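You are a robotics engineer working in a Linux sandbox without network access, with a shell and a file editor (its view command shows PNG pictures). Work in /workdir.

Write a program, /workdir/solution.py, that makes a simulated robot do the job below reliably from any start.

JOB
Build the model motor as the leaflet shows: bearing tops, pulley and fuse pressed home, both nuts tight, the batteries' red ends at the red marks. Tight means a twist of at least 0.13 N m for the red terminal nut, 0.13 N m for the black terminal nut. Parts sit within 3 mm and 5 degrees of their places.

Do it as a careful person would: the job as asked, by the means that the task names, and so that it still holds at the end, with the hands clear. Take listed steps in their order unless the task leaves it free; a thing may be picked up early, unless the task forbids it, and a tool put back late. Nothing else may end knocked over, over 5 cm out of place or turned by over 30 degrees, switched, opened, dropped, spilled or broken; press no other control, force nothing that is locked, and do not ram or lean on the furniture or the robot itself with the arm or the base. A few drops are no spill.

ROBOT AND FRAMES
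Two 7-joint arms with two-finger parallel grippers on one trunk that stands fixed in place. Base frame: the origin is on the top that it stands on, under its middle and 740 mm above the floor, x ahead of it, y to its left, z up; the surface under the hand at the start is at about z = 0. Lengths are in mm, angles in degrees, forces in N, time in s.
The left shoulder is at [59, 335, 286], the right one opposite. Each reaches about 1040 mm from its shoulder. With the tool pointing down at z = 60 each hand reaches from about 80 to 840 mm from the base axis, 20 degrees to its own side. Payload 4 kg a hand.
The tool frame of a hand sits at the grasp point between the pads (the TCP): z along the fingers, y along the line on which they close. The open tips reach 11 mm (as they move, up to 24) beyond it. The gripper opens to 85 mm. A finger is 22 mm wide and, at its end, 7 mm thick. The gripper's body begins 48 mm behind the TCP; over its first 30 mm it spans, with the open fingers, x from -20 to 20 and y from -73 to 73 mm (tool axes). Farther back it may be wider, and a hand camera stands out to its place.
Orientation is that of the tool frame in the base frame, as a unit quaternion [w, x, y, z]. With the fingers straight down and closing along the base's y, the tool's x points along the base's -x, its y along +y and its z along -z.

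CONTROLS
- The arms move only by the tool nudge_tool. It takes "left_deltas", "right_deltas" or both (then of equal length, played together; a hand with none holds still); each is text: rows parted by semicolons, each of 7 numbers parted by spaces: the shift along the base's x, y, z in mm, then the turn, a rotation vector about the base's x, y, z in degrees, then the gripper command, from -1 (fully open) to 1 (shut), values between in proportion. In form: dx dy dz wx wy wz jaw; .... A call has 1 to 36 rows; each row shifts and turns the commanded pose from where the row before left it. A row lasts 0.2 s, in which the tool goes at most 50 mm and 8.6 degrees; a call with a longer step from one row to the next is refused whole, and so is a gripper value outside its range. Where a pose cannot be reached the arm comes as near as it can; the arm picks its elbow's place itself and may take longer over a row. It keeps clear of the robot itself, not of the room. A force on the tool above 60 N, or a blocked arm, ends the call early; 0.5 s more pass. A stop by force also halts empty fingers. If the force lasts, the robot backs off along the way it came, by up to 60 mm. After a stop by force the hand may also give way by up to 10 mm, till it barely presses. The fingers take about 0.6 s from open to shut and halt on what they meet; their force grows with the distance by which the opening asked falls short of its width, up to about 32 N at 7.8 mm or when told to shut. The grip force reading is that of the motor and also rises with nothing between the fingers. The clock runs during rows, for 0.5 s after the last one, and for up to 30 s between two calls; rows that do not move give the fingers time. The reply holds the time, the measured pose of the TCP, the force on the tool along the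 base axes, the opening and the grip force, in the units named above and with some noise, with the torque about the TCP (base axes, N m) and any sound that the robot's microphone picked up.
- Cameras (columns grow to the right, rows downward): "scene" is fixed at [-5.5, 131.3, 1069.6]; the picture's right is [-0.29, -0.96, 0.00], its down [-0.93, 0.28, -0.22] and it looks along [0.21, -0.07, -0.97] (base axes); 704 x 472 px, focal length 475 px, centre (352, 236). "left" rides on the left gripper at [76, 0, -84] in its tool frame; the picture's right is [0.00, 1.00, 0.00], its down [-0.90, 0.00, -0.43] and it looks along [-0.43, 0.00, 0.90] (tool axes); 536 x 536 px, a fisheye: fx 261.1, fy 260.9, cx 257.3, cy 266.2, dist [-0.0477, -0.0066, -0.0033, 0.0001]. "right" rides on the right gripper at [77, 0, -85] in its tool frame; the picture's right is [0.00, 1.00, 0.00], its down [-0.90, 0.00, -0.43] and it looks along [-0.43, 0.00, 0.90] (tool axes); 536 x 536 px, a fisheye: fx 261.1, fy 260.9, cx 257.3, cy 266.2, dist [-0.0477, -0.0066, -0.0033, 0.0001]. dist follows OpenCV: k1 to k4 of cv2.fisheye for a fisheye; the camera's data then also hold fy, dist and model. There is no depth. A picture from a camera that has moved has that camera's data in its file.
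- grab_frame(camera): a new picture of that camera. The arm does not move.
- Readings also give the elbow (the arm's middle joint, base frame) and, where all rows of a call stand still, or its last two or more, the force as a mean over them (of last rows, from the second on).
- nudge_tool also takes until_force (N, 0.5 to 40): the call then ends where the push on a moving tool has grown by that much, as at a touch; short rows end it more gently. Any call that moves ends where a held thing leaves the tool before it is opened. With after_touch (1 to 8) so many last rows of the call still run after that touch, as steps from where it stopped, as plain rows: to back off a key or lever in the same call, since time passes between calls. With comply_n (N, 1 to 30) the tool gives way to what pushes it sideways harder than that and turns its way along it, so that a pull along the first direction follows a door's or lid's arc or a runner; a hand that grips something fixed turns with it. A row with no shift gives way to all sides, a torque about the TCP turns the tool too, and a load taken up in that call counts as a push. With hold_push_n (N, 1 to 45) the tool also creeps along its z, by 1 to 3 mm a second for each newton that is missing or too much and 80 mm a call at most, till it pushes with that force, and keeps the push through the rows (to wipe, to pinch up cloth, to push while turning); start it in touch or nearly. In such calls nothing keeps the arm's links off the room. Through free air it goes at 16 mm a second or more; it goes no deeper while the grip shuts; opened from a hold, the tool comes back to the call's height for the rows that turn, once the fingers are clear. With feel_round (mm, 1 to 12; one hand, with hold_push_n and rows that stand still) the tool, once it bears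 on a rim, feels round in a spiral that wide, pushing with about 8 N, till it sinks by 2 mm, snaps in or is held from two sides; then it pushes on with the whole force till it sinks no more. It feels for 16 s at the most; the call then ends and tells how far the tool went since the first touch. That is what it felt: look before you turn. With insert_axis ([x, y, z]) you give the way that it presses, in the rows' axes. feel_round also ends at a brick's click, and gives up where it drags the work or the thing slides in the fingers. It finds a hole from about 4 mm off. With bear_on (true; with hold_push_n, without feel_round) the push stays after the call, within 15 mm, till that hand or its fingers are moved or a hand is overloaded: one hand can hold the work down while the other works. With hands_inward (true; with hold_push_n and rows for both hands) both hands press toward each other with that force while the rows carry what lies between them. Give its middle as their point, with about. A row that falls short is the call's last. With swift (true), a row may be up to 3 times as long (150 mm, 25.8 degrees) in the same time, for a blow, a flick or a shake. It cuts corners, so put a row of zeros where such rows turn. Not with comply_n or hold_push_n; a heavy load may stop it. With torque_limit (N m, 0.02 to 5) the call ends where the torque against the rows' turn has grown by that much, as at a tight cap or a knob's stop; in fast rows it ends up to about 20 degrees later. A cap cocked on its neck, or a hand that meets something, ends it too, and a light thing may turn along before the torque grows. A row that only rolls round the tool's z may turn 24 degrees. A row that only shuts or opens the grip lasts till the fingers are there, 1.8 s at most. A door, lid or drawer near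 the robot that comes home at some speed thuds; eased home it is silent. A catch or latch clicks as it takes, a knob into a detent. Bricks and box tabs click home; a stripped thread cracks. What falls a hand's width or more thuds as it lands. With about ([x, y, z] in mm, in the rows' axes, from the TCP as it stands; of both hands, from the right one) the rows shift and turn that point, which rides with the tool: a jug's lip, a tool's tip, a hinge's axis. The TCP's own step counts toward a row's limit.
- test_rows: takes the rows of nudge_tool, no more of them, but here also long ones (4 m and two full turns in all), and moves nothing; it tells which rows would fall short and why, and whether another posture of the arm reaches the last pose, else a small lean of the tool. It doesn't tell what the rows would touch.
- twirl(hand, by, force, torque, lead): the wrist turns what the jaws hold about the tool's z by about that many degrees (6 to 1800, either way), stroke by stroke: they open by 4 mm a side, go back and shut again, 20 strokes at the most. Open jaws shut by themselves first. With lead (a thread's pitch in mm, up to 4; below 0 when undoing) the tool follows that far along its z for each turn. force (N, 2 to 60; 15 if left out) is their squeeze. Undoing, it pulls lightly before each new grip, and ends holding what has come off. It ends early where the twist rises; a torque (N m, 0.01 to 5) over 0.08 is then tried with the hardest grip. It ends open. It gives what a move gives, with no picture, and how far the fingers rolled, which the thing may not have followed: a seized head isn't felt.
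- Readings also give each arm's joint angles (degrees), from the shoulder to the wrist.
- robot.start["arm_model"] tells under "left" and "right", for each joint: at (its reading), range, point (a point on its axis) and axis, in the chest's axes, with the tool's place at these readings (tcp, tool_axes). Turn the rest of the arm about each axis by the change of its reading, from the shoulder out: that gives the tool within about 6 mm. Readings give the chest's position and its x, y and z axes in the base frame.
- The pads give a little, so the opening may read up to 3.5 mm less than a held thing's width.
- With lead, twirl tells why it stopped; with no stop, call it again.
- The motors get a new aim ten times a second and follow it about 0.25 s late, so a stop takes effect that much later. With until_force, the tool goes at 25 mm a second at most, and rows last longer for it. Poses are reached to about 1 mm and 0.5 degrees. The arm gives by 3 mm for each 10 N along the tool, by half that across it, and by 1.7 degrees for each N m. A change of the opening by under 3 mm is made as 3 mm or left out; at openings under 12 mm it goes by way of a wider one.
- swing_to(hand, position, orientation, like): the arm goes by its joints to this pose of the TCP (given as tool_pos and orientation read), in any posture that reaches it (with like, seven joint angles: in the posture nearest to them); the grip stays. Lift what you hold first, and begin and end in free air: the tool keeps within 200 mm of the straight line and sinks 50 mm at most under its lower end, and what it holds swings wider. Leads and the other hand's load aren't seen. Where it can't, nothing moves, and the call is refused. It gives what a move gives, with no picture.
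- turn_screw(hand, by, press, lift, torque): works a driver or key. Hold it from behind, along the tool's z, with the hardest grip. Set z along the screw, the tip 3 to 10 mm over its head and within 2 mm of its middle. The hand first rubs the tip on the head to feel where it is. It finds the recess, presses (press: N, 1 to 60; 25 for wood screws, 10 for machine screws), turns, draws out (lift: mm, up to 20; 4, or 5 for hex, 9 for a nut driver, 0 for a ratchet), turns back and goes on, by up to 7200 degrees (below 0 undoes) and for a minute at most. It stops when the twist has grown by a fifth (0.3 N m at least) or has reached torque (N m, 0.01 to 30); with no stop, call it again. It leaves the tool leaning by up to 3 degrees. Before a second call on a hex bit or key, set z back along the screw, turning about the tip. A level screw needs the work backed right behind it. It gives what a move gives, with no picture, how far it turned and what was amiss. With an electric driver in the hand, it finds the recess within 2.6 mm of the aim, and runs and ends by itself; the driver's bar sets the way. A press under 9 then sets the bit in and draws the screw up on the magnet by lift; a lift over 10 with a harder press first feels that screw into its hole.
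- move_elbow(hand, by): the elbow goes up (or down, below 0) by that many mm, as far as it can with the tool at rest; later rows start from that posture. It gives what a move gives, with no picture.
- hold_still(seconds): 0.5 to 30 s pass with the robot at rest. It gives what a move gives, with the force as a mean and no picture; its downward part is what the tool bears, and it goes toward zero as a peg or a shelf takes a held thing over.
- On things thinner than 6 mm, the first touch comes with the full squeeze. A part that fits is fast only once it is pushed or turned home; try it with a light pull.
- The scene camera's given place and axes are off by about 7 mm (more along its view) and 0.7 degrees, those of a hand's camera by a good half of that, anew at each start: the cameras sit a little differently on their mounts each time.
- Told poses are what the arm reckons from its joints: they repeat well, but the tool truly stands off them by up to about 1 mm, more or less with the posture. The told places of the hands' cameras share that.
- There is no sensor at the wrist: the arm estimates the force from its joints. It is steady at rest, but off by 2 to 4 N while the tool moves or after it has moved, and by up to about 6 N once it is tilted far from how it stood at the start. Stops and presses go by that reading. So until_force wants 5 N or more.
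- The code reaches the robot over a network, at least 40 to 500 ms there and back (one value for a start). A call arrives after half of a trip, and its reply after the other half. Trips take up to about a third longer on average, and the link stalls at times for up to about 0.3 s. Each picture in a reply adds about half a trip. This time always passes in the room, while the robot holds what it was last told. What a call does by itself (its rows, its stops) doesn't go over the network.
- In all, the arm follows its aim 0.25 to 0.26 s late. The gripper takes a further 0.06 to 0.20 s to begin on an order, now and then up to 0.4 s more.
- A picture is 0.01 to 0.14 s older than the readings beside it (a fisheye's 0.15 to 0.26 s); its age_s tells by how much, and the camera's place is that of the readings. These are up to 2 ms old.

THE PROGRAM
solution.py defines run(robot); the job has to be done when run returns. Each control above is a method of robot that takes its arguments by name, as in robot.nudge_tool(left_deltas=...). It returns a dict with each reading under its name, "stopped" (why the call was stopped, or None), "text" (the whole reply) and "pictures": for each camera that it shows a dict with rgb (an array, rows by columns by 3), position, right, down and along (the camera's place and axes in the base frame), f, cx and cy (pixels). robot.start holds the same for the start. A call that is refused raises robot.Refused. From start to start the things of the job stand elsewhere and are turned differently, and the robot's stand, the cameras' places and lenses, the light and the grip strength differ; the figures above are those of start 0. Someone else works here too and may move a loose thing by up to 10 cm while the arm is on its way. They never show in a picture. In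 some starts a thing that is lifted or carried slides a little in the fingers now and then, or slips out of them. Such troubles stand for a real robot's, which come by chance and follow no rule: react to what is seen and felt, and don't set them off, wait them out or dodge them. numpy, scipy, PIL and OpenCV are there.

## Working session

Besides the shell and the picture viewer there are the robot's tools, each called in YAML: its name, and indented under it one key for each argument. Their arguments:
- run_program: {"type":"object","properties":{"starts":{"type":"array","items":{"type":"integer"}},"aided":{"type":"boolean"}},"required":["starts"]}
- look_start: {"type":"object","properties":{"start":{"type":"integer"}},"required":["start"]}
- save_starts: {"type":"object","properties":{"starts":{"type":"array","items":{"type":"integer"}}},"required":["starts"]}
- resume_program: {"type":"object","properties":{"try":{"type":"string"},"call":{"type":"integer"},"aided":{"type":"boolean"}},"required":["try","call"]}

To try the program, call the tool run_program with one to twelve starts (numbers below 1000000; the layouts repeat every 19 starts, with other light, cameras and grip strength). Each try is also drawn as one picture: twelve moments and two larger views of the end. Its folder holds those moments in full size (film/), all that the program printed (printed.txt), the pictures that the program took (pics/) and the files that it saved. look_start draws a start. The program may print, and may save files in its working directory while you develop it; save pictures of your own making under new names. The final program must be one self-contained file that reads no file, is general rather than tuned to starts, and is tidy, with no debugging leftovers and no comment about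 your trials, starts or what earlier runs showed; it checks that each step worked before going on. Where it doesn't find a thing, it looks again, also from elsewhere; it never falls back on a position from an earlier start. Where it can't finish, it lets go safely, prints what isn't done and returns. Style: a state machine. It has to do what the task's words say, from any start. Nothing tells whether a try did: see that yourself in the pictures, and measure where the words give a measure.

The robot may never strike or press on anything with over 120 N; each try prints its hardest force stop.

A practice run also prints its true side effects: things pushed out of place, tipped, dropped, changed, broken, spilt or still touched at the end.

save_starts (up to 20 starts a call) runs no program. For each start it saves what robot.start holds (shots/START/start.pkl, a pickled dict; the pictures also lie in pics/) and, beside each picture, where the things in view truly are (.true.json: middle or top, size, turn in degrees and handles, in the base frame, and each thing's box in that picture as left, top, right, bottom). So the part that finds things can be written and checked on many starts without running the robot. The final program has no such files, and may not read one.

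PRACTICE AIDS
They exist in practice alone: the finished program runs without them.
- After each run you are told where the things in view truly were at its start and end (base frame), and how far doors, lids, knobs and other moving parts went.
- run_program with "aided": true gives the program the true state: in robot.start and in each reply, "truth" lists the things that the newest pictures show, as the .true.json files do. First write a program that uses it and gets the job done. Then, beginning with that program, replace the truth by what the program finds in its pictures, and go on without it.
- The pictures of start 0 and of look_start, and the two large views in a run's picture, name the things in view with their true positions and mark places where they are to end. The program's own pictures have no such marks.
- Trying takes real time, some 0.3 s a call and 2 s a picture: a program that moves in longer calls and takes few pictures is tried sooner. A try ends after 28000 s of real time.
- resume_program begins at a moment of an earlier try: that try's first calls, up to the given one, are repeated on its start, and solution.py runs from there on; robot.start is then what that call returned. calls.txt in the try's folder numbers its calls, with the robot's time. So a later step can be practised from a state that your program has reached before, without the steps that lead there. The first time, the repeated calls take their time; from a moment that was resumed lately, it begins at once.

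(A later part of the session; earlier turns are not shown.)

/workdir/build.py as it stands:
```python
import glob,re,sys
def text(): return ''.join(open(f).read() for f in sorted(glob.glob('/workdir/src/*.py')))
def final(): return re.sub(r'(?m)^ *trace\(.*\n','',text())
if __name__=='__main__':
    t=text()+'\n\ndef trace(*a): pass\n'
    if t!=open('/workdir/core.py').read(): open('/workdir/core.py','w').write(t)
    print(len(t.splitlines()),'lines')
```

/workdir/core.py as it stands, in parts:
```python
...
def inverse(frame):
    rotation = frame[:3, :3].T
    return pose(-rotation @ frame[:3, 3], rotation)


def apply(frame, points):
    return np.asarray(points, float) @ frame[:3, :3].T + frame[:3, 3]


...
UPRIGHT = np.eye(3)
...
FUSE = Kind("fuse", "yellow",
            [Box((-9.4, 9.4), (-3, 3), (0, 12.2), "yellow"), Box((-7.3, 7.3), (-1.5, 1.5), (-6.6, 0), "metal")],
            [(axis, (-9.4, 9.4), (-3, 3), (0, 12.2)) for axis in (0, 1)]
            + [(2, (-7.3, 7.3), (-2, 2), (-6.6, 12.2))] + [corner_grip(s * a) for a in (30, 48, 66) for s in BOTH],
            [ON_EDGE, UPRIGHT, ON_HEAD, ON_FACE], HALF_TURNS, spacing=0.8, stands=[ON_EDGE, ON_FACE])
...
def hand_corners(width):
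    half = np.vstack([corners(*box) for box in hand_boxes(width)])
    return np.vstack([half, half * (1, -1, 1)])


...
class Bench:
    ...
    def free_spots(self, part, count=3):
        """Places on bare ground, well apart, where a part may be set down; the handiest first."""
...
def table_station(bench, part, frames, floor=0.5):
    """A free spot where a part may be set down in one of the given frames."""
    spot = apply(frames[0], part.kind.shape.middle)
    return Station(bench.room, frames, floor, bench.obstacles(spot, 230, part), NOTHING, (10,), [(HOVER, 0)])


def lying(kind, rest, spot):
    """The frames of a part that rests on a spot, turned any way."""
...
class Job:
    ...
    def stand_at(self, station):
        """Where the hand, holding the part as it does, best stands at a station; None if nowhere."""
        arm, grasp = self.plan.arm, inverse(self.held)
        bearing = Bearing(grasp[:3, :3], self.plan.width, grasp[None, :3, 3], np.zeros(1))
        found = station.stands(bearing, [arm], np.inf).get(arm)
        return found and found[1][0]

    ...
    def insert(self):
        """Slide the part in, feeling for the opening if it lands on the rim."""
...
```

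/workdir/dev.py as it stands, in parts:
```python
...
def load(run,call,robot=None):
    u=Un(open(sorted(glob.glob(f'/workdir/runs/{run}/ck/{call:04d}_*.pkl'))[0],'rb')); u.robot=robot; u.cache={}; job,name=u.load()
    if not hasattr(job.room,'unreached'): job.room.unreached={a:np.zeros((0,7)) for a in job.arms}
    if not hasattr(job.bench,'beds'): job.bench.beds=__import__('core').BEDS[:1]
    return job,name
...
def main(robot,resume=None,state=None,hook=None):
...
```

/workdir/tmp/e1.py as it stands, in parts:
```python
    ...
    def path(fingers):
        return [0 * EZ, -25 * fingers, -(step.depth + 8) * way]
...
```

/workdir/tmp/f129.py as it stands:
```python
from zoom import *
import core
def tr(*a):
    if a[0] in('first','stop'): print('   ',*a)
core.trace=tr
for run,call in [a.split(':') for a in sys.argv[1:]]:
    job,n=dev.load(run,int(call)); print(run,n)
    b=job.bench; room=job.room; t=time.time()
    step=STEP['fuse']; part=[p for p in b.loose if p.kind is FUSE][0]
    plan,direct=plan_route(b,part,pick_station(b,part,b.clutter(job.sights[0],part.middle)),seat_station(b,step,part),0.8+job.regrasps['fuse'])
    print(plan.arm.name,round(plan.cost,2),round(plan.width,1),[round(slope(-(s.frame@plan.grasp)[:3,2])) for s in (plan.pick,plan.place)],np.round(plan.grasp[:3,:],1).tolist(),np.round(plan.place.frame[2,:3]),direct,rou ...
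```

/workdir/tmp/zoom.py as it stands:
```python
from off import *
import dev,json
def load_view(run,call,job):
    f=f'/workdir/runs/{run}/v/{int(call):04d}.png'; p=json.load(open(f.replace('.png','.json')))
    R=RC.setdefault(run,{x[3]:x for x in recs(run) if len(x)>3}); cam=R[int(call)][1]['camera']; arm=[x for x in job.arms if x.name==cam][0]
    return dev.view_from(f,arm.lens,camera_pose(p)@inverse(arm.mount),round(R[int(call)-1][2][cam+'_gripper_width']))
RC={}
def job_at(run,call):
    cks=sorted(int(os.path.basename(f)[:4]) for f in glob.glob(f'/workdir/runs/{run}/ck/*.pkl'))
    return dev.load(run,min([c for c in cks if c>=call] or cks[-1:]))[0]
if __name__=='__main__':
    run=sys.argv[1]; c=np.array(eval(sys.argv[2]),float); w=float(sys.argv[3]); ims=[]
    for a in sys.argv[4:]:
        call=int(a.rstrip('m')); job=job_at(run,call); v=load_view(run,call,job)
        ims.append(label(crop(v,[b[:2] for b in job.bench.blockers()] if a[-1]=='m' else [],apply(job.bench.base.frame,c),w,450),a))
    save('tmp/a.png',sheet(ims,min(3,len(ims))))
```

```bash
cd /workdir && ./sl 038_start129 fuse | head -70; time ./py tmp/f129.py 038_start129:837 038_start129:877
```

```text
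823 check black nut [(0.49, 0.1), (0.51, 1.4), (0.49, 0.8), (0.59, 2.7), (0.57, 2.3), (0.55, 2.0), (0.56, 1.4)] [ 0.1 -0.1 -0. ]
823 colour 208 0.98 0.49
837 refind (0.83, ([375. , 375. , 7.9]), ([1., 2.]), 4.5)
837 plan left 2.64 18.8 33 [15, 15] [ 0. 24.2 4.7] STAGE
843 refind (0.83, ([375. , 375. , 7.9]), ([0.1, 1.8]), 4.5)
843 == pick fuse
847 touched [-0.8 -0.2 1.7] 6.44 4.80
849 closed 19.2 18.8 [-0.6 -0.4 0.8]
851 grasp 0.91 [ 0.08 0.26 -0. ]
852 == set_down fuse
856 hold 0.81 0.83 0.14 0.09 0.05 0.18 0.18 0.1
858 set 0.06
877 refind (0.87, ([144.7, 92.3, 3. ]), ([0.8, 1.5]), -0.3)
877 plan right 1.98 18.8 33 [0, 0] [ 0. -22.5 6.1] STAGE
884 refind (0.87, ([144.7, 92.3, 2.9]), ([0.1, 1.5]), -0.4)
884 == pick fuse
888 touched [0.3 0.1 2.3] 6.87 -0.33
890 closed 18.7 18.8 [0.6 0.2 1.6]
892 grasp 0.58 [0.53 0.56 0.01]
893 == set_down fuse
897 hold 0.55 0.57 0.27 0.09 0.29 0.28 0.26 0.1
899 set -0.05
918 refind (0.93, ([138.2, 20.3, 3.1]), ([1.1, 1. ]), -0.1)
918 plan right 1.98 18.8 33 [0, 0] [ 0. 22.5 6.1] STAGE
924 refind (0.93, ([138.2, 20.3, 3.1]), ([0.2, 0.8]), -0.0)
924 == pick fuse
928 touched [1. 0.3 2.6] 7.07 -0.48
930 closed 18.7 18.8 [0.8 0.4 1.6]
932 grasp 0.62 [-0.63 0.49 -0. ]
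933 == set_down fuse
937 hold 0.69 0.72 0.61 0.07 0.31 0.29 0.40 0.3
939 set 0.12
958 refind (1.02, ([144.4, 93.1, 3. ]), ([1.2, 1. ]), -0.1)
958 plan right 1.98 18.8 33 [0, 0] [ 0. -22.5 6.1] STAGE
964 refind (1.02, ([144.4, 93.1, 3. ]), ([0. , 0.9]), -0.1)
964 == pick fuse
968 touched [ 0.8 -0.2 2.3] 6.85 -0.34
970 closed 18.7 18.8 [ 1.3 -0.1 1.4]
972 grasp 0.64 [-0.34 0.48 0.01]
973 == set_down fuse
978 hold 0.64 0.66 0.18 0.05 0.23 0.23 0.21 0.1
980 set -0.19
999 refind (0.94, ([138.3, 22.9, 3.5]), ([1.2, 0.3]), 0.4)
999 plan right 1.98 18.8 33 [0, 0] [ 0. 22.5 6.1] STAGE
1005 refind (0.94, ([138.3, 22.9, 3.5]), ([0.4, 0.5]), 0.4)
1005 == pick fuse
1009 touched [-0.3 -0.4 2.8] 7.31 -0.70
1011 closed 19.2 18.8 [-0.2 -0.5 1.6]
1013 grasp 0.58 [-0.59 0.54 -0. ]
1015 == set_down fuse
1019 hold 0.52 0.41 0.39 0.14 0.29 0.28 0.31 0.1
1021 set 0.14
1039 refind (0.94, ([144.4, 96.1, 2.8]), ([0.8, 1.8]), -0.6)
1039 plan right 1.98 18.8 33 [0, 0] [ 0. -22.5 6.1] STAGE
1045 refind (0.94, ([144.4, 96.1, 2.8]), ([0.1, 1.8]), -0.6)
1045 == pick fuse
1049 touched [0.3 0.3 2.5] 7.08 -0.66
1051 closed 18.7 18.8 [0.4 0.4 1.3]
1053 grasp 0.64 [-0.63 0.5 0. ]
1054 == set_down fuse
1058 hold 0.65 0.69 0.30 0.09 0.28 0.28 0.23 0.1
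1060 set 0.07
1079 refind (0.95, ([138.7, 24.1, 3. ]), ([1.4, 2.4]), -0.5)
1079 plan right 1.98 18.8 33 [0, 0] [ 0. -22.5 6.1] STAGE
1086 refind (0.95, ([138.7, 24.1, 3. ]), ([0.1, 2.1]), -0.5)
1086 == pick fuse
1090 touched [0.8 0.3 2.3] 6.77 -0.27
1092 closed 19.2 18.8 [0.6 0.6 1.5]
1094 grasp 0.6 [-0.83 0.52 0. ]
1095 == set_down fuse
038_start129 prepare
    first 0.0 None
    stop [-1.  0.  0.] [141.  92.] 4.17
    stop [-1.  0.  0.] [141.  92.] 4.3
    stop [-1.  0.  0.] [396. -61.] 4.28
    stop [-1.  0.  0.] [396. -61.] 5.07
    stop [-1.  0.  0.] [126. -40.] 4.1
    stop [-1.  0.  0.] [126. -40.] 4.17
    first 4.9 None
    first 4.97 None
    first 4.97 None
    first 5.08 None
    first 5.1 None
    first 5.87 None
    stop [0. 1. 0.] [144.  95.] 6.41
    stop [0. 1. 0.] [144.  95.] 6.45
    stop [0. 1. 0.] [129. -37.] 6.19
    stop [0. 1. 0.] [129. -37.] 6.36
    stop [-1.  0.  0.] [141.  92.] 0.78
    stop [-1.  0.  0.] [141.  92.] 0.78
    stop [-1.  0.  0.] [396. -61.] 0.49
    stop [-1.  0.  0.] [396. -61.] 0.66
    stop [-1.  0.  0.] [126. -40.] 0.49
    stop [-1.  0.  0.] [127. -41.] 0.49
    first 5.99 None
    first 5.99 None
    first 5.99 None
    first 6.09 None
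    first 6.16 None
    first 6.16 None
    first 10.44 2.32
    first 10.81 None
    first 10.9 None
    first 10.99 None
left 2.32 18.8 [0, 0] [[0.0, -1.0, 0.0, 0.0], [0.0, 0.0, 1.0, -22.5], [-1.0, 0.0, 0.0, 6.1]] [ 0. -1.  0.] False 67 s
038_start129 prepare
    first 0.0 None
    stop [-1.  0.  0.] [135.  20.] 4.17
    stop [-1.  0.  0.] [135.  20.] 4.36
    stop [-1.  0.  0.] [396. -61.] 4.28
    stop [-1.  0.  0.] [396. -61.] 5.07
    stop [-1.  0.  0.] [408.  83.] 4.94
    stop [-1.  0.  0.] [408.  83.] 6.22
    first 5.97 None
    first 6.08 None
    first 6.16 None
    first 6.74 None
    first 6.87 None
    first 9.1 None
    stop [-1.  0.  0.] [135.  20.] 0.7
    stop [-1.  0.  0.] [135.  20.] 0.71
    stop [-1.  0.  0.] [396. -61.] 0.7
    stop [-1.  0.  0.] [396. -61.] 0.7
    stop [-1.  0.  0.] [408.  83.] 0.72
    stop [-1.  0.  0.] [408.  83.] 0.79
    first 8.19 None
    first 8.19 None
    first 8.19 None
    first 8.2 None
    first 8.2 None
    first 8.25 None
right 1.98 18.8 [0, 0] [[0.0, -1.0, 0.0, 0.0], [0.0, 0.0, 1.0, -22.5], [-1.0, 0.0, 0.0, 6.1]] [ 0. -1.  0.] False 65 s
real	2m12.266s
user	2m6.161s
sys	0m6.021s
```

```bash
cd /workdir && cat src/i_bench.py src/g_arm.py
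```

```text
# ---------------------------------------------------------------------------
# What is known of the things on the table, and the looks that keep it up to date
# ---------------------------------------------------------------------------

CLUTTER_HEIGHT, SEATED = 12.0, 2.6
LOOKING = [downward(yaw, lean) for yaw in range(0, 360, 30) for lean in (0, 12, 30)]
ALL_ROUND = [downward(yaw, lean) @ turn(EX, roll) for yaw in range(0, 360, 30)
             for lean, roll in ((0, 0), (12, 0), (35, 0), (10, 25), (10, -25))]

# Where a part may lie, the likeliest first: whether over the base, about how high, and whether on other things.
BEDS = [(False, FLOOR, False), (True, PLATE + 2, False), (False, 12, True), (True, 32, True)]


def around(point, reach, cell=3):
    return Grid(np.asarray(point) - reach, np.asarray(point) + reach, cell)


def level(frame):
    return pose((*frame[:2, 3], 0), turn(EZ, heading(frame[:3, 0])))


class Bench:
    """The base with what is built on it, the loose parts, and the other things in the way."""

    def __init__(self, room):
        self.room = room
        self.base, self.loose, self.built = None, [], {}
        self.views, self.decoys, self.beds = [], [], BEDS[:1]
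        self.ground = Grid((-30, -1000), (640, 760), 3)
        self.rough = np.ones(self.ground.size, bool)
        self.fixtures = NOTHING

    def placed(self, step):
        return Part(step.kind, self.base.frame @ self.built[step.name])

    def goal(self, step):
        """The frame that a step's part is to have, given how the part that takes it stands."""
        seat = step.seat
        if step.host in self.built:
            change = self.built[step.host] @ inverse(STEP[step.host].seat)
            seat = pose((*apply(change, seat[:3, 3])[:2], seat[2, 3]), level(change)[:3, :3] @ seat[:3, :3])
        return self.base.frame @ seat

    def way(self, step):
        return self.base.frame[:3, :3] @ step.way

    def is_pinned(self, step):
        """Whether a later step's part has been built over the seat of this one."""
        lifted = Part(step.kind, shifted(self.goal(step), 8 * EZ))
        return any(self.placed(later).share_in(lifted) > 0
                   for later in STEPS[STEPS.index(step) + 1:] if later.name in self.built)

    def things(self, but=None):
        """The base and all parts; but may name one of them, or a step, to be left out."""
        return ([thing for thing in (self.base, *self.loose) if thing is not None and thing is not but]
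                + [self.placed(step) for step in STEPS if step.name in self.built and step is not but])

    def blockers(self, but=None):
        return [thing.blocker for thing in self.things(but)]

    def missing(self):
        wanted = [step.kind for step in STEPS if step.name not in self.built]
        for part in self.loose:
            if part.kind in wanted:
                wanted.remove(part.kind)
        return wanted

    def obstacles(self, point, reach, but=None):
        """Points on all solid things that a hand working at a point could meet."""
        points = np.vstack([self.fixtures] + [thing.cloud for thing in self.things(but)])
        distances = np.linalg.norm(points - point, axis=1)
        points = points[(distances < reach) & (points[:, 2] > 0.2 * distances - 10)]
        points = points[np.argsort(-points[:, 2])]
        return points[np.unique(np.round(points / 2).astype(int) @ (1 << 24, 1 << 12, 1), return_index=True)[1]]

    def clutter(self, view, point):
        """Points on the rims, nests and cloths that a view shows round a point."""
        points = around(point, 60, 1.5).points(CLUTTER_HEIGHT - 4).reshape(-1, 3)
        points = points[sample(view.roughness, view.project(points)) > 0.06]
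        behind = view.at_height(view.project(points), TABLE)
        points = points[view.sees(behind, [(thing.kind.shape, thing.frame, 2.5) for thing in self.things()])]
        return np.vstack([points * (1, 1, 0) + EZ * z for z in (CLUTTER_HEIGHT - 5, CLUTTER_HEIGHT)])

    def on_table(self, point):
        return self.room.leeway(point) > 0 and np.hypot(*(self.room.fixed[:, :2] - point[:2]).T).min() > 35

    def on_base(self, point):
        return (np.abs(apply(inverse(self.base.frame), point))[:2] < BASE.shape.high[:2]).all()

    def floor_at(self, point):
        return PLATE + 2 if self.on_base(point) else FLOOR

    # Looking

    def look_at(self, point, distance, arms=None, rotations=LOOKING, unlike=(), others=None):
        """Take a picture of a point with an empty hand, if possible from another side than the
        given views and not from behind the others; None if no hand can."""
        point = np.asarray(point, float)
        obstacles = self.obstacles(point, 400)
        options = []
        for arm in (arm for arm in arms or self.room.arms if not len(arm.load)):
            for cost, tool, joints in self.room.viewpoints(arm, point, distance, rotations):
                camera = tool @ arm.mount
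                turned = min((gap(camera, v.camera)[1] for v in unlike), default=0)
                aside = min((slope(unit(camera[:3, 3] - point), unit(v.eye - point)) for v in unlike), default=0)
                cost += self.room.is_parked(arm) - min(turned, 70) / 15 - min(aside, 25) / 7
                cost += 5 * any(shape.hides(*(apply(inverse(frame), p) for p in (camera[:3, 3], [point])), 3)[0]
                                for shape, frame, _ in others or ())
                options.append((cost, arm, tool, joints))
        options.sort(key=lambda option: option[0])
        clear = (o for o in options if hand_clearance(o[2], FULL_OPENING, obstacles) > 15)
        for _, arm, tool, joints in itertools.islice(clear, 5):
            with suppress(Refusal):
                self.room.rise(arm)
                arm.open_to(FULL_OPENING)
                self.room.travel(arm, tool, joints)
                return arm.look()
        return None

    def look_twice(self, point, distance=170, earlier=(), others=None):
        """Pictures of a point from two more sides, added to the earlier ones."""
        views = list(earlier)
        for _ in range(2):
            views += filter(None, [self.look_at(point, distance, unlike=views, others=others)])
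        if not views:
            raise Refusal("no camera can be brought there")
        return views

    def sweep(self, places, distance=260):
        """Add pictures of those of the places that are on the table to the views."""
        for x, y in places:
            if self.room.sides[0] + 110 < y < self.room.sides[1] - 110:
                self.views = self.views[-27:] + list(filter(None, [self.look_at((x, y, 0), distance)]))

    # The base

    def find_base(self, views):
        """Search the views, one at a time, for the base; tells whether it was found."""
        grid, found = Grid((60, -600), (540, 600), 8), []
        for place in itertools.islice(filter(self.on_table, spots(BASE, views, grid, TABLE)), 3):
            for view in best_views(views, place, 80, 2):
                found += [locate_base(view, frame) for frame in guesses(BASE, [view], place, TABLE)]
        trace('find_base', [(round(f.support, 2), np.round(f.frame[:3, 3])) for f in found])
        best = max(found, key=lambda f: f.support, default=None)
        if best is None or best.support < 0.35:
            return False
        self.base = Part(BASE, level(best.frame))
        return True

    def track_base(self, views, others=()):
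        """Refit the base in new views; tells whether it still stands about where it did."""
        others = [*others, *self.blockers(self.base)]
        for doubt in (2.5, 8):
            found = fit(BASE.shape, self.base.frame, views, (doubt, doubt, 1, 0.3, 0.3, doubt),
                        reaches(views, self.base.middle, doubt), others, level(self.base.frame))
            trace('base', round(found.support, 2), np.round(found.frame[:3, 3] - self.base.frame[:3, 3], 2), round(found.frame[2, 3], 1))
            if found.support > (0.4 if gap(found.frame, self.base.frame)[0] < 1.5 else 0.5):
                self.base.frame = found.frame
                return True
        return False

    def regain_base(self):
        """Find the base again after it has been moved."""
        views = self.look_twice(self.base.middle, 260)
        if not (self.find_base(views) and self.track_base(self.look_twice(self.base.middle, 200))):
            raise Trouble("the base is not to be seen")

    def calibrate(self, arm):
        """Learn how an arm's camera sits by looking at the base from several sides."""
        views = []
        for _ in range(9):
            view = self.look_at(apply(self.base.frame, EZ * PLATE), 185, [arm], ALL_ROUND, views)
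            if view is not None and locate_base(view, self.base.frame).support < 0.4:
                before = self.base.frame
                if self.find_base([view]) and gap(before, self.base.frame)[0] > 8:
                    views, self.views = [view], []
            elif view is not None:
                views.append(view)
            frame = calibrate(arm.lens, views, self.base.frame) if len(views) >= 5 else None
            if frame is not None:
                self.base.frame, arm.calibrated = frame, True
                self.views += views
                return
        raise Trouble(f"the {arm.name} camera could not be calibrated on the base")

    # The loose parts

    def is_mistaken(self, part, views):
        """Whether another kind of its colour explains better what the views show of a part."""
        kinds = {step.kind for step in STEPS if step.kind.colour == part.kind.colour} - {part.kind}
        rivals = (identify(kind, views, part.middle, self.floor_at(part.middle), self.blockers()) for kind in kinds)
        return any(rival.score > part.score and rival.overlaps(part) for rival in filter(None, rivals))

    def select(self, found, views):
        """The best of some finds that are missing parts and leave room for each other."""
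        wanted, taken = self.missing(), []
        for part in sorted(found, key=lambda p: -p.score):
            if part.kind in wanted and not any(map(part.overlaps, taken)) and not self.is_mistaken(part, views):
                wanted.remove(part.kind)
                taken.append(part)
        return taken

    def search(self, views, grid, leads=()):
        """The missing parts that the views show on a grid, or where some leads lie."""
        wanted, found, taken = self.missing(), [], []
        for on_base, floor, askew in self.beds:
            known = self.things(self.base if on_base else None)
            for kind in dict.fromkeys(wanted):
                barred = [decoy for decoy in self.decoys if decoy.kind is kind]
                barred += [thing for thing in known if not askew or kind.colour in thing.kind.shape.colours]
                places = [lead.middle for lead in leads if lead.kind is kind] + list(spots(kind, views, grid, floor))
                found += candidates(kind, wanted.count(kind), views,
                                    filter(self.on_base if on_base else self.on_table, places),
                                    barred, [thing.blocker for thing in known], floor, askew)
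            taken = self.select(found, views)
            trace('search', floor, [(p.kind.name, round(p.score, 2), np.round(p.middle)) for p in taken if len(self.beds) > 1])
            if any(part.score >= SURE for part in taken):
                break
        return taken

    def seek(self):
        """Search the views for the parts that are still missing."""
        while self.missing() and self.views:
            found = self.search(self.views, self.ground)
            self.loose += found
            if not found:
                break

    def examine(self, part):
        """Look closely at a doubtful part from two sides, and keep what is found there."""
        self.loose.remove(part)
        with suppress(Refusal):
            views = self.look_twice(part.middle)
            for thing in self.search(views, around(part.middle, 130), [part]):
                if np.linalg.norm(thing.middle - part.middle) < 25 and thing.score > 0.5:
                    thing.score = max(thing.score, SURE)
                if thing.score >= SURE:
                    self.loose.append(thing)
        if not any(thing.overlaps(part) for thing in self.loose):
            self.decoys.append(part)

    def map_ground(self):
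        """Note where the table is not known to be bare, and the stands that the armature lies on."""
        rough, weights = self.ground.mosaic(self.views, 3, lambda v: np.float32(v.roughness > 0.035))
        table = self.ground.mosaic(self.views, 0, lambda v: v.likeness("table"))[0]
        self.rough = (rough > 0.25) | (weights < 0.02) | (table < 0.4)
        for part in self.loose:
            if part.kind is ARMATURE and ARMATURE.foot(part.frame) > 7:
                self.fixtures = apply(pose(part.frame[:3, 3], level(part.frame)[:3, :3]), STANDS.cloud)

    def free_spots(self, part, count=3):
        """Places on bare ground, well apart, where a part may be set down; the handiest first."""
        taken = self.rough.copy()
        for points in [self.fixtures] + [thing.cloud for thing in self.things()]:
            taken[self.ground.cells(points)] = True
        room = cv2.distanceTransform(np.uint8(~taken), cv2.DIST_L2, 5) * self.ground.cell - part.kind.shape.radius
        points = self.ground.points(TABLE)
        remoteness = np.hypot(points[..., 0] - 300, 0.4 * points[..., 1])
        merit = np.where(room > 8, np.minimum(room, 45) - remoteness / 6, -np.inf)
        found = []
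        while len(found) < count and np.isfinite(merit.max()):
            found.append(points.reshape(-1, 3)[merit.argmax()])
            merit[np.linalg.norm(points - found[-1], axis=2) < 130] = -np.inf
        return found

    # The built parts

    def check(self, step, views, last_seen, finished):
        """Measure a part that should be in its seat; gives whether it is, and the best fit.

        A part that is not yet finished may stand short of its seat. The fits start in the seat, where the
        part was last seen, short of the seat, and caught on the rim on each side."""
        kind, way, others = step.kind, self.way(step), self.blockers(step)
        goal = self.goal(step)
        last_seen, slack = kind.nearest(last_seen, goal), 0.0 if finished else 6.0
        marks, basis, widths = corners(kind.shape.low, kind.shape.high), self.base.frame[:3, :3], (5, 3, 2, 1.5)
        on_rims = [pose(goal[:3, 3] + 4 * side - 2 * way, turn(np.cross(side, EZ), lean) @ goal[:3, :3])
                   for axis, lean in zip(basis.T, (7, 4)) for side in (axis, -axis)]
        starts = [(1.0, last_seen), (1.0, shifted(goal, -4 * way))] + [(0.92, start) for start in on_rims]

        def error(frame):
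            misses = apply(kind.nearest(frame, goal), marks) - apply(goal, marks)
            return np.linalg.norm(misses + way * np.clip(-misses.mean(0) @ way, 0, slack), axis=1).max()
        fits = [(1.15, fit(kind.shape, goal, views, (0.6, 0.6, 0.15, 0.3, 0.3, 1), widths, others, basis=basis))]
        for trust, start in starts:
            found = fit(kind.shape, start, views, (2, 2, 2, 2, 2, 3), widths, others, basis=basis)
            if (found.frame - goal)[:3] @ (*kind.shape.middle, 1) @ way < 1.5:
                fits.append((trust, found))
        best = max(fits, key=lambda f: f[0] * f[1].support)[1]
        trace('check', step.name, [(round(f.support, 2), round(float(error(f.frame)), 1)) for _, f in fits], np.round(apply(inverse(self.base.frame), kind.nearest(best.frame, goal)[:3, 3]) - step.seat[:3, 3], 1))
        seated = is_borne_out(best) and error(best.frame) < SEATED
        if seated:
            self.built[step.name] = inverse(self.base.frame) @ kind.nearest(best.frame, goal)
        return seated, best


# ---------------------------------------------------------------------------
# The hands and arms
# ---------------------------------------------------------------------------

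class Trouble(Exception):
    """A move or a check has failed; the state machine decides what to do about it."""


class Refusal(Trouble):
    """The robot would not make a move, and nothing has moved."""


class Overreach(Trouble):
    """The arm could not follow a move to its end."""


FULL_OPENING = 85.0
PAD_LENGTH, PAD_HALF_WIDTH = 37.5, 11.0
TOUCH, PRESS = 6.0, 28.0
TIGHT, PITCH = 0.19, 1.0
NOTHING = np.zeros((0, 3))

# Spheres (x, y, z, radius) that hold a hand and its wrist, in the tool frame.
HAND_SPHERES = np.array(
    [(0, s * y, z, r) for s in BOTH for y, z, r in ((18, 8, 22), (38, -30, 28), (48, -70, 28))]
    + [(0, 0, -80, 42), (-44, 0, -105, 28), (82, 0, -100, 32), (58, 20, -160, 36), (58, -20, -160, 36)]
    + [(0, 0, z, 48) for z in (-130, -175, -220, -265, -310)], float)


def fingertip(width):
    """How far the fingertips reach beyond the TCP at a given opening."""
    return np.sqrt(55 ** 2 - ((width - 13) / 2) ** 2) - 30.9


@lru_cache(None)
def hand_boxes(width):
    """Low and high corners of the boxes that hold the half of a hand on the tool's +y side."""
    tip, y = fingertip(width), width / 2
    return np.array([
        [(-11, y, tip - PAD_LENGTH), (11, y + 7.5, tip)],
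        [(-11, y, tip - 40), (11, y + 13, tip - 7)],
        [(-14, y, tip - 55), (14, y + 20, tip - 38)],
        [(-14.5, y, tip - 60), (14.5, y + 32, tip - 44)],
        [(-20, y, -50), (20, y / 2 + 51, tip - 56)],
        [(-21, 0, -97), (21, 75, -48)],
        [(-42, 0, -190), (42, 44, -94)],
        [(-61, 0, -130), (-30, 23, -78)],
        [(40, 0, -132), (108, 25, -73)],
        [(35, 0, -192), (92, 48, -122)]])


@lru_cache(None)
def hand_shape(width):
    """The part of a hand that its own camera sees."""
    return Shape([Box((a[0], b[0]), (s * a[1], s * b[1]), (a[2], b[2]), "hand")
                  for a, b in hand_boxes(width)[:6] for s in BOTH])


@lru_cache(None)
def hand_corners(width):
    half = np.vstack([corners(*box) for box in hand_boxes(width)])
    return np.vstack([half, half * (1, -1, 1)])


def hand_clearance(tool, width, points):
    """The least distance between the hand and any of the points."""
    local = apply(inverse(tool), points)
    local[:, 1] = np.abs(local[:, 1])
    least = np.inf
    for low, high in hand_boxes(width):
        out = np.maximum(low - local, local - high)
        least = min(least, np.maximum(np.maximum(out[:, 0], out[:, 1]), out[:, 2]).min(initial=np.inf))
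    return least


def finger_ends(width, back=0.0):
    """Points across both fingers, a distance back from their tips."""
    return np.array([(x, side * (width / 2 + y), fingertip(width) - back)
                     for x in (-9, 0, 9) for y in (1, 6) for side in BOTH])


def overlap(tool, width, points):
    """How far the pads reach over the faces of a part of that width, given by points on it."""
    x, y, z = apply(inverse(tool), points).T
    return fingertip(width) - z[(np.abs(x) < PAD_HALF_WIDTH) & (np.abs(y) > width / 2 - 1.5)].min(initial=np.inf)


def tool_pose(reply, name):
    w, *vector = reply[name + "_orientation"]
    return pose(reply[name + "_tool_pos"], Rotation.from_quat([*vector, w]).as_matrix())


class Arm:
    """One arm with its hand and camera: its latest readings and its plain moves."""

    def __init__(self, robot, name, sounds):
        start = robot.start
        chest = pose(start["chest position"], Rotation.from_matrix(np.array(start["chest axes"]).T).as_matrix())
        self.robot, self.name, self.lens, self.sounds = robot, name, Lens(), sounds
        self.kinematics = Kinematics(start["arm_model"][name], chest)
        self.side = np.sign(self.kinematics.shoulder[1])
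        self.mount = inverse(tool_pose(start, name)) @ camera_pose(start["pictures"][name])
        self.jaw = -1.0
        self.load, self.calibrated = NOTHING, False
        self.read(start)

    def read(self, reply):
        self.tool = tool_pose(reply, self.name)
        self.joints = np.array(reply[self.name + "_joint angles"], float)
        self.width = float(reply[self.name + "_gripper_width"])
        self.sounds += [sound.strip() for sound in str(reply.get("heard") or "").split(",") if sound]
        trace('read', reply)
        return reply

    def call(self, control, **arguments):
        try:
            return self.read(getattr(self.robot, control)(**arguments))
        except self.robot.Refused as refusal:
            raise Refusal(f"{control} was refused: {refusal}") from None

    def spheres(self, joints):
        """Centres, for each row of joint angles, and radii of spheres that hold the arm and hand."""
        tools, points, _ = self.kinematics.forward(joints)
        hand = HAND_SPHERES[:, :3] @ tools[:, :3, :3].transpose(0, 2, 1) + tools[:, None, :3, 3]
        links = [points[:, a, None] + np.linspace(0.25, 1, 5)[:, None] * (points[:, b] - points[:, a])[:, None]
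                 for a, b in ((5, 3), (3, 1))]
        return np.concatenate([hand, *links], 1), np.r_[HAND_SPHERES[:, 3], np.full(10, 55.0)]

    def lowest(self, tool):
        """Height of the lowest point of the hand and its load."""
        return apply(tool, np.vstack([hand_corners(30), self.load]))[:, 2].min()

    def nudge(self, steps, **options):
        """Play rows of six numbers each, with the grip as it is."""
        rows = "; ".join(" ".join(f"{v:.3f}" for v in (*step, self.jaw)) for step in steps)
        return self.call("nudge_tool", **{self.name + "_deltas": rows}, **options)

    def steps_to(self, goal, pace, start=None):
        start = self.tool if start is None else start
        distance, angle = gap(start, goal)
        count = int(min(max(distance / pace + 0.8, angle / 7 + 1), 34))
        return [np.r_[goal[:3, 3] - start[:3, 3], rotvec(goal[:3, :3] @ start[:3, :3].T)] / count] * count

    def slide(self, goal, pace=24.0):
        """Go straight to a pose through free air."""
        reply = self.nudge(self.steps_to(goal, pace))
        if not reply["stopped"] and 1.5 < gap(self.tool, goal)[0] < 12:
            reply = self.nudge(self.steps_to(goal, pace))
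        self.check_arrival(reply, goal)

    def check_arrival(self, reply, goal):
        distance, angle = gap(self.tool, goal)
        if reply["stopped"]:
            raise Trouble(f"the {self.name} arm was {reply['stopped']}")
        if distance > 6 or angle > 4:
            raise Overreach(f"the {self.name} arm fell {distance:.0f} mm short")

    def probe(self, goal, pace=1.2, force=TOUCH):
        """Go slowly toward a pose; tells whether something was touched on the way."""
        return self.nudge(self.steps_to(goal, pace), until_force=force)["stopped"] is not None

    def swing(self, goal, joints):
        x, y, z, w = Rotation.from_matrix(goal[:3, :3]).as_quat()
        reply = self.call("swing_to", hand=self.name, position=goal[:3, 3].tolist(),
                          orientation=[float(v) for v in (w, x, y, z)], like=joints.tolist())
        self.check_arrival(reply, goal)

    def open_to(self, width):
        jaw = float(np.clip(1 - 2 * width / FULL_OPENING, -1, 1))
        if jaw != self.jaw:
            self.jaw = jaw
            self.nudge([np.zeros(6)])

    def twirl(self, angle):
        """Screw a nut down by an angle; tells how far the fingers rolled and whether it resisted."""
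        reply = self.call("twirl", hand=self.name, by=angle, force=15, torque=TIGHT, lead=PITCH)
        trace('twirl', reply.get("fingers rolled"), reply["stopped"], self.tool[:3, 3], self.width)
        self.jaw = 1 - 2 * self.width / FULL_OPENING
        return abs(reply.get("fingers rolled", 0.0)), "torque asked" in str(reply["stopped"])

    def look(self):
        self.call("hold_still", seconds=0.5)
        picture = self.robot.grab_frame(camera=self.name)["pictures"][self.name]
        self.tool = camera_pose(picture) @ inverse(self.mount)
        return View(picture, self.lens, [(hand_shape(round(self.width)), self.tool, 1.0)])
```

```bash
cd /workdir && cat dev.py; cat exp.py | head -80; cat solution.py; ./lg 038_start127 925 1000 | head -40
```

```text
import sys,pickle,time,json,os,glob,traceback,io,zlib
import numpy as np
class Rec:
    """robot wrapper that records every call"""
    def __init__(s,robot,n=0):
        s._r=robot; s.start=robot.start; s.Refused=robot.Refused; s.n=n; s.f=open('log.txt','w'); s.rec=open('rec.pkl','wb'); s.t0=time.time(); s.last=robot.start
        pickle.dump(('start',{},robot.start),s.rec)
    def log(s,*a):
        with np.printoptions(suppress=True,precision=2,legacy='1.25'): print(f'[{s.n} {time.time()-s.t0:.0f}s]',*a,file=s.f,flush=True)
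    def __getattr__(s,name):
        if name.startswith('_'): raise AttributeError(name)
        def f(**k):
            try: r=getattr(s._r,name)(**k)
            except s.Refused as e:
                s.log('REFUSED',name,e); pickle.dump((name,k,('refused',str(e))),s.rec); raise
            s.n+=1
            q=r
            if r.get('pictures'): q=dict(r,pictures={c:dict(p,rgb=None) for c,p in r['pictures'].items()})
            pickle.dump((name,k,q,s.n),s.rec); s.rec.flush(); s.last=r
            return r
        return f
def kinds():
    import core
    return {k.name:k for k in vars(core).values() if isinstance(k,core.Kind)}
class Pk(pickle.Pickler):
    def persistent_id(s,o):
        import core
        if isinstance(o,Rec): return ('robot',)
        if isinstance(o,core.Kind): return ('kind',o.name)
        if isinstance(o,core.Step): return ('step',o.name)
        if isinstance(o,core.View): return ('view',o.file,o.lens,o.blockers[0][1],o.width)
def view_from(file,lens,tool,width):
    import core,cv2
    p=json.load(open(file.replace('.png','.json'))); p['rgb']=cv2.imread(file)[:,:,::-1]
    v=core.View(p,lens,[(core.hand_shape(width),tool,1.0)]); v.file=file; v.width=width; return v
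class Un(pickle.Unpickler):
    def persistent_load(s,p):
        import core
        if p[0]=='robot': return s.robot
        if p[0]=='kind': return kinds()[p[1]]
        if p[0]=='step': return core.STEP[p[1]]
        if p[1] not in s.cache: s.cache[p[1]]=view_from(*p[1:])
        return s.cache[p[1]]
def load(run,call,robot=None):
    u=Un(open(sorted(glob.glob(f'/workdir/runs/{run}/ck/{call:04d}_*.pkl'))[0],'rb')); u.robot=robot; u.cache={}; job,name=u.load()
    if not hasattr(job.room,'unreached'): job.room.unreached={a:np.zeros((0,7)) for a in job.arms}
    if not hasattr(job.bench,'beds'): job.bench.beds=__import__('core').BEDS[:1]
    return job,name
def nearest(r,kind,point):
    from truth import KEY
    name={'bearing post':'post','brush holder':'holder','bearing top':'top'}.get(kind.name,kind.name)
    ts=[t for t in r.last.get('truth',[]) if KEY.get(t['name'])==name]
    return min(ts,key=lambda t:np.linalg.norm(point-t['centre']),default=None)
def main(robot,resume=None,state=None,hook=None):
    import core
    r=Rec(robot,resume[1] if resume else 0); os.makedirs('ck',exist_ok=True); os.makedirs('v',exist_ok=True); count=[0]
    look=core.Arm.look
    def look2(arm):
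        import cv2
        v=look(arm); v.width=round(arm.width); v.file=os.path.abspath(f'v/{r.n:04d}.png'); p=r.last['pictures'][arm.name]
        cv2.imwrite(v.file,np.ascontiguousarray(p['rgb'][:,:,::-1])); json.dump({k:np.asarray(x).tolist() for k,x in p.items() if k!='rgb'},open(v.file.replace('.png','.json'),'w')); return v
    core.Arm.look=look2
    def trace(*a):
        if a[0]=='state':
            job,st=a[1:]; count[0]+=1
            Pk(open(f'ck/{r.n:04d}_{count[0]:03d}.pkl','wb')).dump((job,st.__name__)); r.log('==',st.__name__,job.step and job.step.name)
            if hook: hook(job,st,r)
        elif a[0]=='read':
            if a[1].get('heard'): r.log('HEARD',a[1]['heard'])
        elif a[0]=='part':
            t=nearest(r,a[1].kind,a[1].middle)
            if t: r.log('  T part err',np.round(a[1].middle-t['centre'],1),'tilt',t['tilt'],round(core.slope(a[1].frame[:3,2])))
        elif a[0]=='inhand':
            job=a[1]; arm=job.plan.arm; k=job.part.kind; m=core.apply(job.held,k.shape.middle); t=nearest(r,k,core.apply(arm.tool,m))
            if t: r.log('  T inhand',np.round(core.apply(core.inverse(arm.tool),t['centre'])-m,1),'tilt',t['tilt'],round(core.slope((arm.tool@job.held)[:3,2])))
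        elif a[0]=='aim': pass
        else: r.log(*a)
    core.trace=trace
    try:
        if resume:
            job,name=load(*resume,r)
            for arm in job.arms: arm.read(robot.start) if arm.name+'_tool_pos' in robot.start else None
            st=state(job,r) if state else getattr(job,name)
        else: job=core.Job(r); st=job.survey
        job.run(st)
    except StopIteration: r.log('stopped by hook')
    except Exception: r.log(traceback.format_exc()); print('EXCEPTION')
def records(run):
    f=open(glob.glob(f'/workdir/runs/{run}*/rec.pkl')[0],'rb'); out=[]
    while True:
        try: out.append(pickle.load(f))
        except (EOFError,pickle.UnpicklingError): return out
import sys; sys.path.insert(0,'/workdir'); import dev, core, numpy as np
from core import *
def pusher(offsets,comp=1.0,force=28,pace=1.2):
    def state(job,r):
        def go():
            arm,step=job.plan.arm,job.step; way=job.bench.way(step); B=job.bench.base.frame[:3,:3]
            job.observe(); job.sounds.clear()
            for off in offsets:
                line=shifted(job.seated(),B[:,:2]@off)
                arm.slide(shifted(line,-way*(step.depth+6)),2)
                arm.probe(line,1.5); a=(arm.tool[:3,3]-job.seated()[:3,3])@B
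                z=arm.tool[:3,2]; d=unit(way+comp*z*(z@way))
                rep=arm.nudge(arm.steps_to(shifted(arm.tool,24*d),pace),until_force=force)
                b=(arm.tool[:3,3]-job.seated()[:3,3])@B
                r.log('push',off,'touch',np.round(a,1),'end',np.round(b,1),'F',np.round(np.array(rep[arm.name+'_wrist_force'])@B,1),rep['stopped'][:40] if rep['stopped'] else None,job.sounds,arm.width)
                arm.look()
                if 'snap' in job.sounds or not job.holds(): break
                arm.slide(shifted(line,-way*(step.depth+6)),2); arm.look()
            raise StopIteration
        return go
    return state
import sys; sys.path.insert(0,'/workdir'); import dev, exp
def run(robot): dev.main(robot,resume=('038_start127',945),state=exp.pusher([(2,2),(0,2.2),(0,3.2),(0,-4.2),(0,-3.3),(0,1.3),(0,0)],comp=0))
930 refind (0.82, ([419.8, 0.6, 4. ]), ([1.1, 3.1]), 0.9)
930 == pick fuse
934 touched [1. 0.1 1.4] 5.99 1.03
936 closed 18.9 18.8 [0.4 0.1 1. ]
938 grasp 0.45 [0.42 0.04 0. ]
944 hold 0.60 0.54 0.47 0.34 0.19 0.23 0.22 -0.0
947 hold 0.51 0.52 0.28 0.43 0.50 0.54 0.39 0.0
948 lined [ 0.25 -0.54 0.36]
950 short 7.3 of 6.6 [ 0.36 -0.54]
950 plug (0, 0) [0.55 0.32 7.26]
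955 hold 0.66 0.54 -0.0
955 short 8.8 of 6.6 [-0.18 0.73]
955 plug (0, 1.3) [-0.74 -0.17 8.76]
961 hold 0.66 0.60 -0.0
961 short 8.6 of 6.6 [-0.45 0.74]
961 plug (0, -1.3) [-0.76 -0.44 8.58]
968 hold 0.56 0.56 0.27 -0.0
968 short 10.2 of 6.6 [0.73 0.71]
968 plug (0, 2.4) [-0.69 0.74 10.24]
974 hold 0.45 0.42 0.0
974 short 9.8 of 6.6 [0.38 1.38]
974 plug (0, -2.4) [-1.37 0.41 9.8 ]
981 hold 0.33 0.35 -0.0
981 short 9.1 of 6.6 [-3.68 -0.45]
981 plug (0, 0.5) [ 0.3 -3.71 9.06]
985 short 8.0 of 6.6 [-0.74 -0.74]
985 plug (0, -0.6) [ 0.7 -0.79 7.96]
991 hold 0.58 0.58 0.28 0.0
991 short 10.4 of 6.6 [2.07 0.13]
991 plug (0, 3.5) [-0.06 2.05 10.37]
995 short 6.0 of 6.6 [-6.54 -0.34]
995 plug (0, -3.5) [ 0.08 -6.56 6.05]
998 hold 0.77 0.35 -0.1
998 short 2.6 of 6.6 [-6.97 0.27]
1000 TROUBLE the part would not go in
```

```bash
cd /workdir && cat >> exp.py <<'EOF'
def upright(job,r):
    b=job.bench; part=job.part
    for spot in b.free_spots(part,6):
        job.spot=job.stand_at(table_station(b,part,lying(FUSE,UPRIGHT,spot)))
        if job.spot: break
    r.log('spot',job.spot.frame[:3,3])
    return job.set_down
def until(name):
    def hook(job,st,r):
        if job.step.name==name: raise StopIteration
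    return hook
EOF
python build.py; cat > solution.py <<'EOF'
import sys; sys.path.insert(0,'/workdir'); import dev, exp
def run(robot): dev.main(robot,resume=('038_start127',945),state=exp.upright,hook=exp.until('rear battery'))
EOF
```

```text
2643 lines
```

resume_program:
  try: "038_start127"
  call: 945
  aided: true

```text
start 127: the program ran to its end; ended at 2175 s after 0 calls; force stops 0; side effects: mt fuse is still touched; picture: runs/042_start127/film.png
truly, at the start (base frame, mm): motor base middle [283.0, -87.0, 34.0], turned -88.0 degrees; steel yoke middle [433.0, 128.0, 28.0], turned -90.0 degrees; red magnet middle [324.0, 259.0, 20.0], turned 100.0 degrees; blue magnet middle [342.0, 208.0, 20.0], turned -14.0 degrees; bearing post middle [416.0, 181.0, 31.0], turned -166.0 degrees; bearing post middle [393.0, -344.0, 31.0], turned -65.0 degrees; wound armature middle [443.0, -332.0, 29.0], turned -137.0 degrees; brush holder middle [284.0, -260.0, 29.0], turned -90.0 degrees; brush holder middle [284.0, -315.0, 29.0], turned -90.0 degrees; fat green battery middle [53.0, 240.0, 13.0], turned 157.0 degrees; fat green battery middle [275.0, 138.0, 18.0], turned -90.0 degrees; bearing top middle [312.0, 159.0, 11.0], turned 3.0 degrees; bearing top middle [347.0, -312.0, 11.0], turned -90.0 degrees; orange pulley middle [348.0, -388.0, 12.0], turned -99.0 degrees; red terminal nut middle [323.0, -522.0, 9.0], turned -89.0 degrees; black terminal nut middle [204.0, -450.0, 7.0], turned 158.0 degrees
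truly, at the end (base frame, mm): motor base middle [284.0, -87.0, 34.0], turned -87.0 degrees; steel yoke middle [309.0, -62.0, 37.0], turned 93.0 degrees; red magnet middle [337.0, -61.0, 58.0], turned -87.0 degrees; blue magnet middle [281.0, -63.0, 58.0], turned 93.0 degrees; bearing post middle [312.0, -148.0, 41.0], turned 93.0 degrees; bearing post middle [307.0, -24.0, 41.0], turned 93.0 degrees; wound armature middle [310.0, -92.0, 58.0], turned -100.0 degrees; brush holder middle [337.0, -117.0, 38.0], turned -87.0 degrees; brush holder middle [284.0, -119.0, 38.0], turned 92.0 degrees; fat green battery middle [53.0, 240.0, 13.0], turned 157.0 degrees; fat green battery middle [275.0, 138.0, 18.0], turned -90.0 degrees; bearing top middle [307.0, -24.0, 68.0], turned 93.0 degrees; bearing top middle [312.0, -148.0, 68.0], turned -87.0 degrees; orange pulley middle [313.0, -165.0, 58.0], turned -178.0 degrees; red terminal nut middle [347.0, -117.0, 69.0], turned -134.0 degrees; black terminal nut middle [275.0, -120.0, 69.0], turned 48.0 degrees
EXCEPTION
```

```bash
cd /workdir && cat runs/042_start127/log.txt
```

```text
[945 1s] Traceback (most recent call last):
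  File "/workdir/dev.py", line 83, in main
    st=state(job,r) if state else getattr(job,name)
       ~~~~~^^^^^^^
  File "/workdir/exp.py", line 27, in upright
    r.log('spot',job.spot.frame[:3,3])
                 ^^^^^^^^^^^^^^
AttributeError: 'NoneType' object has no attribute 'frame'
```

```bash
cd /workdir && cat > tmp/g1.py <<'EOF'
from zoom import *
import core
job,n=dev.load('038_start127',945); b=job.bench; part=job.part; arm=job.plan.arm
print(n, np.round(inverse(job.held),2), job.plan.width)
for spot in b.free_spots(part,6):
    fr=lying(FUSE,UPRIGHT,spot)
    t=fr[0]@inverse(job.held)
    print(spot,len(fr),np.round(fr[0],1).tolist(),apply(t,hand_corners(18.8))[:,2].min(), job.stand_at(table_station(b,part,fr)) is not None, job.stand_at(table_station(b,part,fr,-20)) is not None)
EOF
./py tmp/g1.py
```

```text
insert [[ -0.     1.    -0.     0.05]
 [  0.71   0.     0.71 -22.11]
 [  0.71  -0.    -0.71  19.14]
 [  0.     0.     0.     1.  ]] 18.8
[420.  -1.   0.] 24 [[1.0, 0.0, 0.0, 420.0], [0.0, 1.0, 0.0, -1.0], [0.0, 0.0, 1.0, 6.6], [0.0, 0.0, 0.0, 1.0]] 0.9507303790678101 False True
[ 426. -133.    0.] 24 [[1.0, 0.0, 0.0, 426.0], [0.0, 1.0, 0.0, -133.0], [0.0, 0.0, 1.0, 6.6], [0.0, 0.0, 0.0, 1.0]] 0.9507303790678101 False True
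[156.  59.   0.] 24 [[1.0, 0.0, 0.0, 156.0], [0.0, 1.0, 0.0, 59.0], [0.0, 0.0, 1.0, 6.6], [0.0, 0.0, 0.0, 1.0]] 0.9507303790678101 False True
[144. -76.   0.] 24 [[1.0, 0.0, 0.0, 144.0], [0.0, 1.0, 0.0, -76.0], [0.0, 0.0, 1.0, 6.6], [0.0, 0.0, 0.0, 1.0]] 0.9507303790678101 False True
[153. 191.   0.] 24 [[1.0, 0.0, 0.0, 153.0], [0.0, 1.0, 0.0, 191.0], [0.0, 0.0, 1.0, 6.6], [0.0, 0.0, 0.0, 1.0]] 0.9507303790678101 False True
[ 150. -208.    0.] 24 [[1.0, 0.0, 0.0, 150.0], [0.0, 1.0, 0.0, -208.0], [0.0, 0.0, 1.0, 6.6], [0.0, 0.0, 0.0, 1.0]] 0.9507303790678101 False True
```

```bash
cd /workdir && sed -i 's/lying(FUSE,UPRIGHT,spot)))/lying(FUSE,UPRIGHT,spot),-20))/' exp.py
```

```text
(no output)
```

resume_program:
  try: "038_start127"
  call: 945
  aided: true

```text
start 127: the program ran to its end; ended at 2385 s after 124 calls; force stops 0; side effects: none; picture: runs/043_start127/film.png
truly, at the start (base frame, mm): motor base middle [283.0, -87.0, 34.0], turned -88.0 degrees; steel yoke middle [433.0, 128.0, 28.0], turned -90.0 degrees; red magnet middle [324.0, 259.0, 20.0], turned 100.0 degrees; blue magnet middle [342.0, 208.0, 20.0], turned -14.0 degrees; bearing post middle [416.0, 181.0, 31.0], turned -166.0 degrees; bearing post middle [393.0, -344.0, 31.0], turned -65.0 degrees; wound armature middle [443.0, -332.0, 29.0], turned -137.0 degrees; brush holder middle [284.0, -260.0, 29.0], turned -90.0 degrees; brush holder middle [284.0, -315.0, 29.0], turned -90.0 degrees; fat green battery middle [53.0, 240.0, 13.0], turned 157.0 degrees; fat green battery middle [275.0, 138.0, 18.0], turned -90.0 degrees; bearing top middle [312.0, 159.0, 11.0], turned 3.0 degrees; bearing top middle [347.0, -312.0, 11.0], turned -90.0 degrees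; orange pulley middle [348.0, -388.0, 12.0], turned -99.0 degrees; red terminal nut middle [323.0, -522.0, 9.0], turned -89.0 degrees; black terminal nut middle [204.0, -450.0, 7.0], turned 158.0 degrees
truly, at the end (base frame, mm): motor base middle [284.0, -87.0, 34.0], turned -87.0 degrees; steel yoke middle [309.0, -62.0, 37.0], turned 92.0 degrees; red magnet middle [336.0, -61.0, 58.0], turned -87.0 degrees; blue magnet middle [281.0, -63.0, 58.0], turned 93.0 degrees; bearing post middle [312.0, -148.0, 41.0], turned 93.0 degrees; bearing post middle [307.0, -24.0, 41.0], turned 92.0 degrees; wound armature middle [310.0, -92.0, 58.0], turned -89.0 degrees; brush holder middle [337.0, -117.0, 38.0], turned -87.0 degrees; brush holder middle [284.0, -119.0, 38.0], turned 92.0 degrees; fat green battery middle [53.0, 240.0, 13.0], turned 157.0 degrees; fat green battery middle [275.0, 138.0, 18.0], turned -90.0 degrees; bearing top middle [307.0, -24.0, 68.0], turned 93.0 degrees; bearing top middle [312.0, -148.0, 68.0], turned -87.0 degrees; orange pulley middle [312.0, -165.0, 58.0], turned -178.0 degrees; red terminal nut middle [347.0, -117.0, 69.0], turned -134.0 degrees; black terminal nut middle [275.0, -120.0, 69.0], turned 48.0 degrees
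fuse: the part would not go in
```

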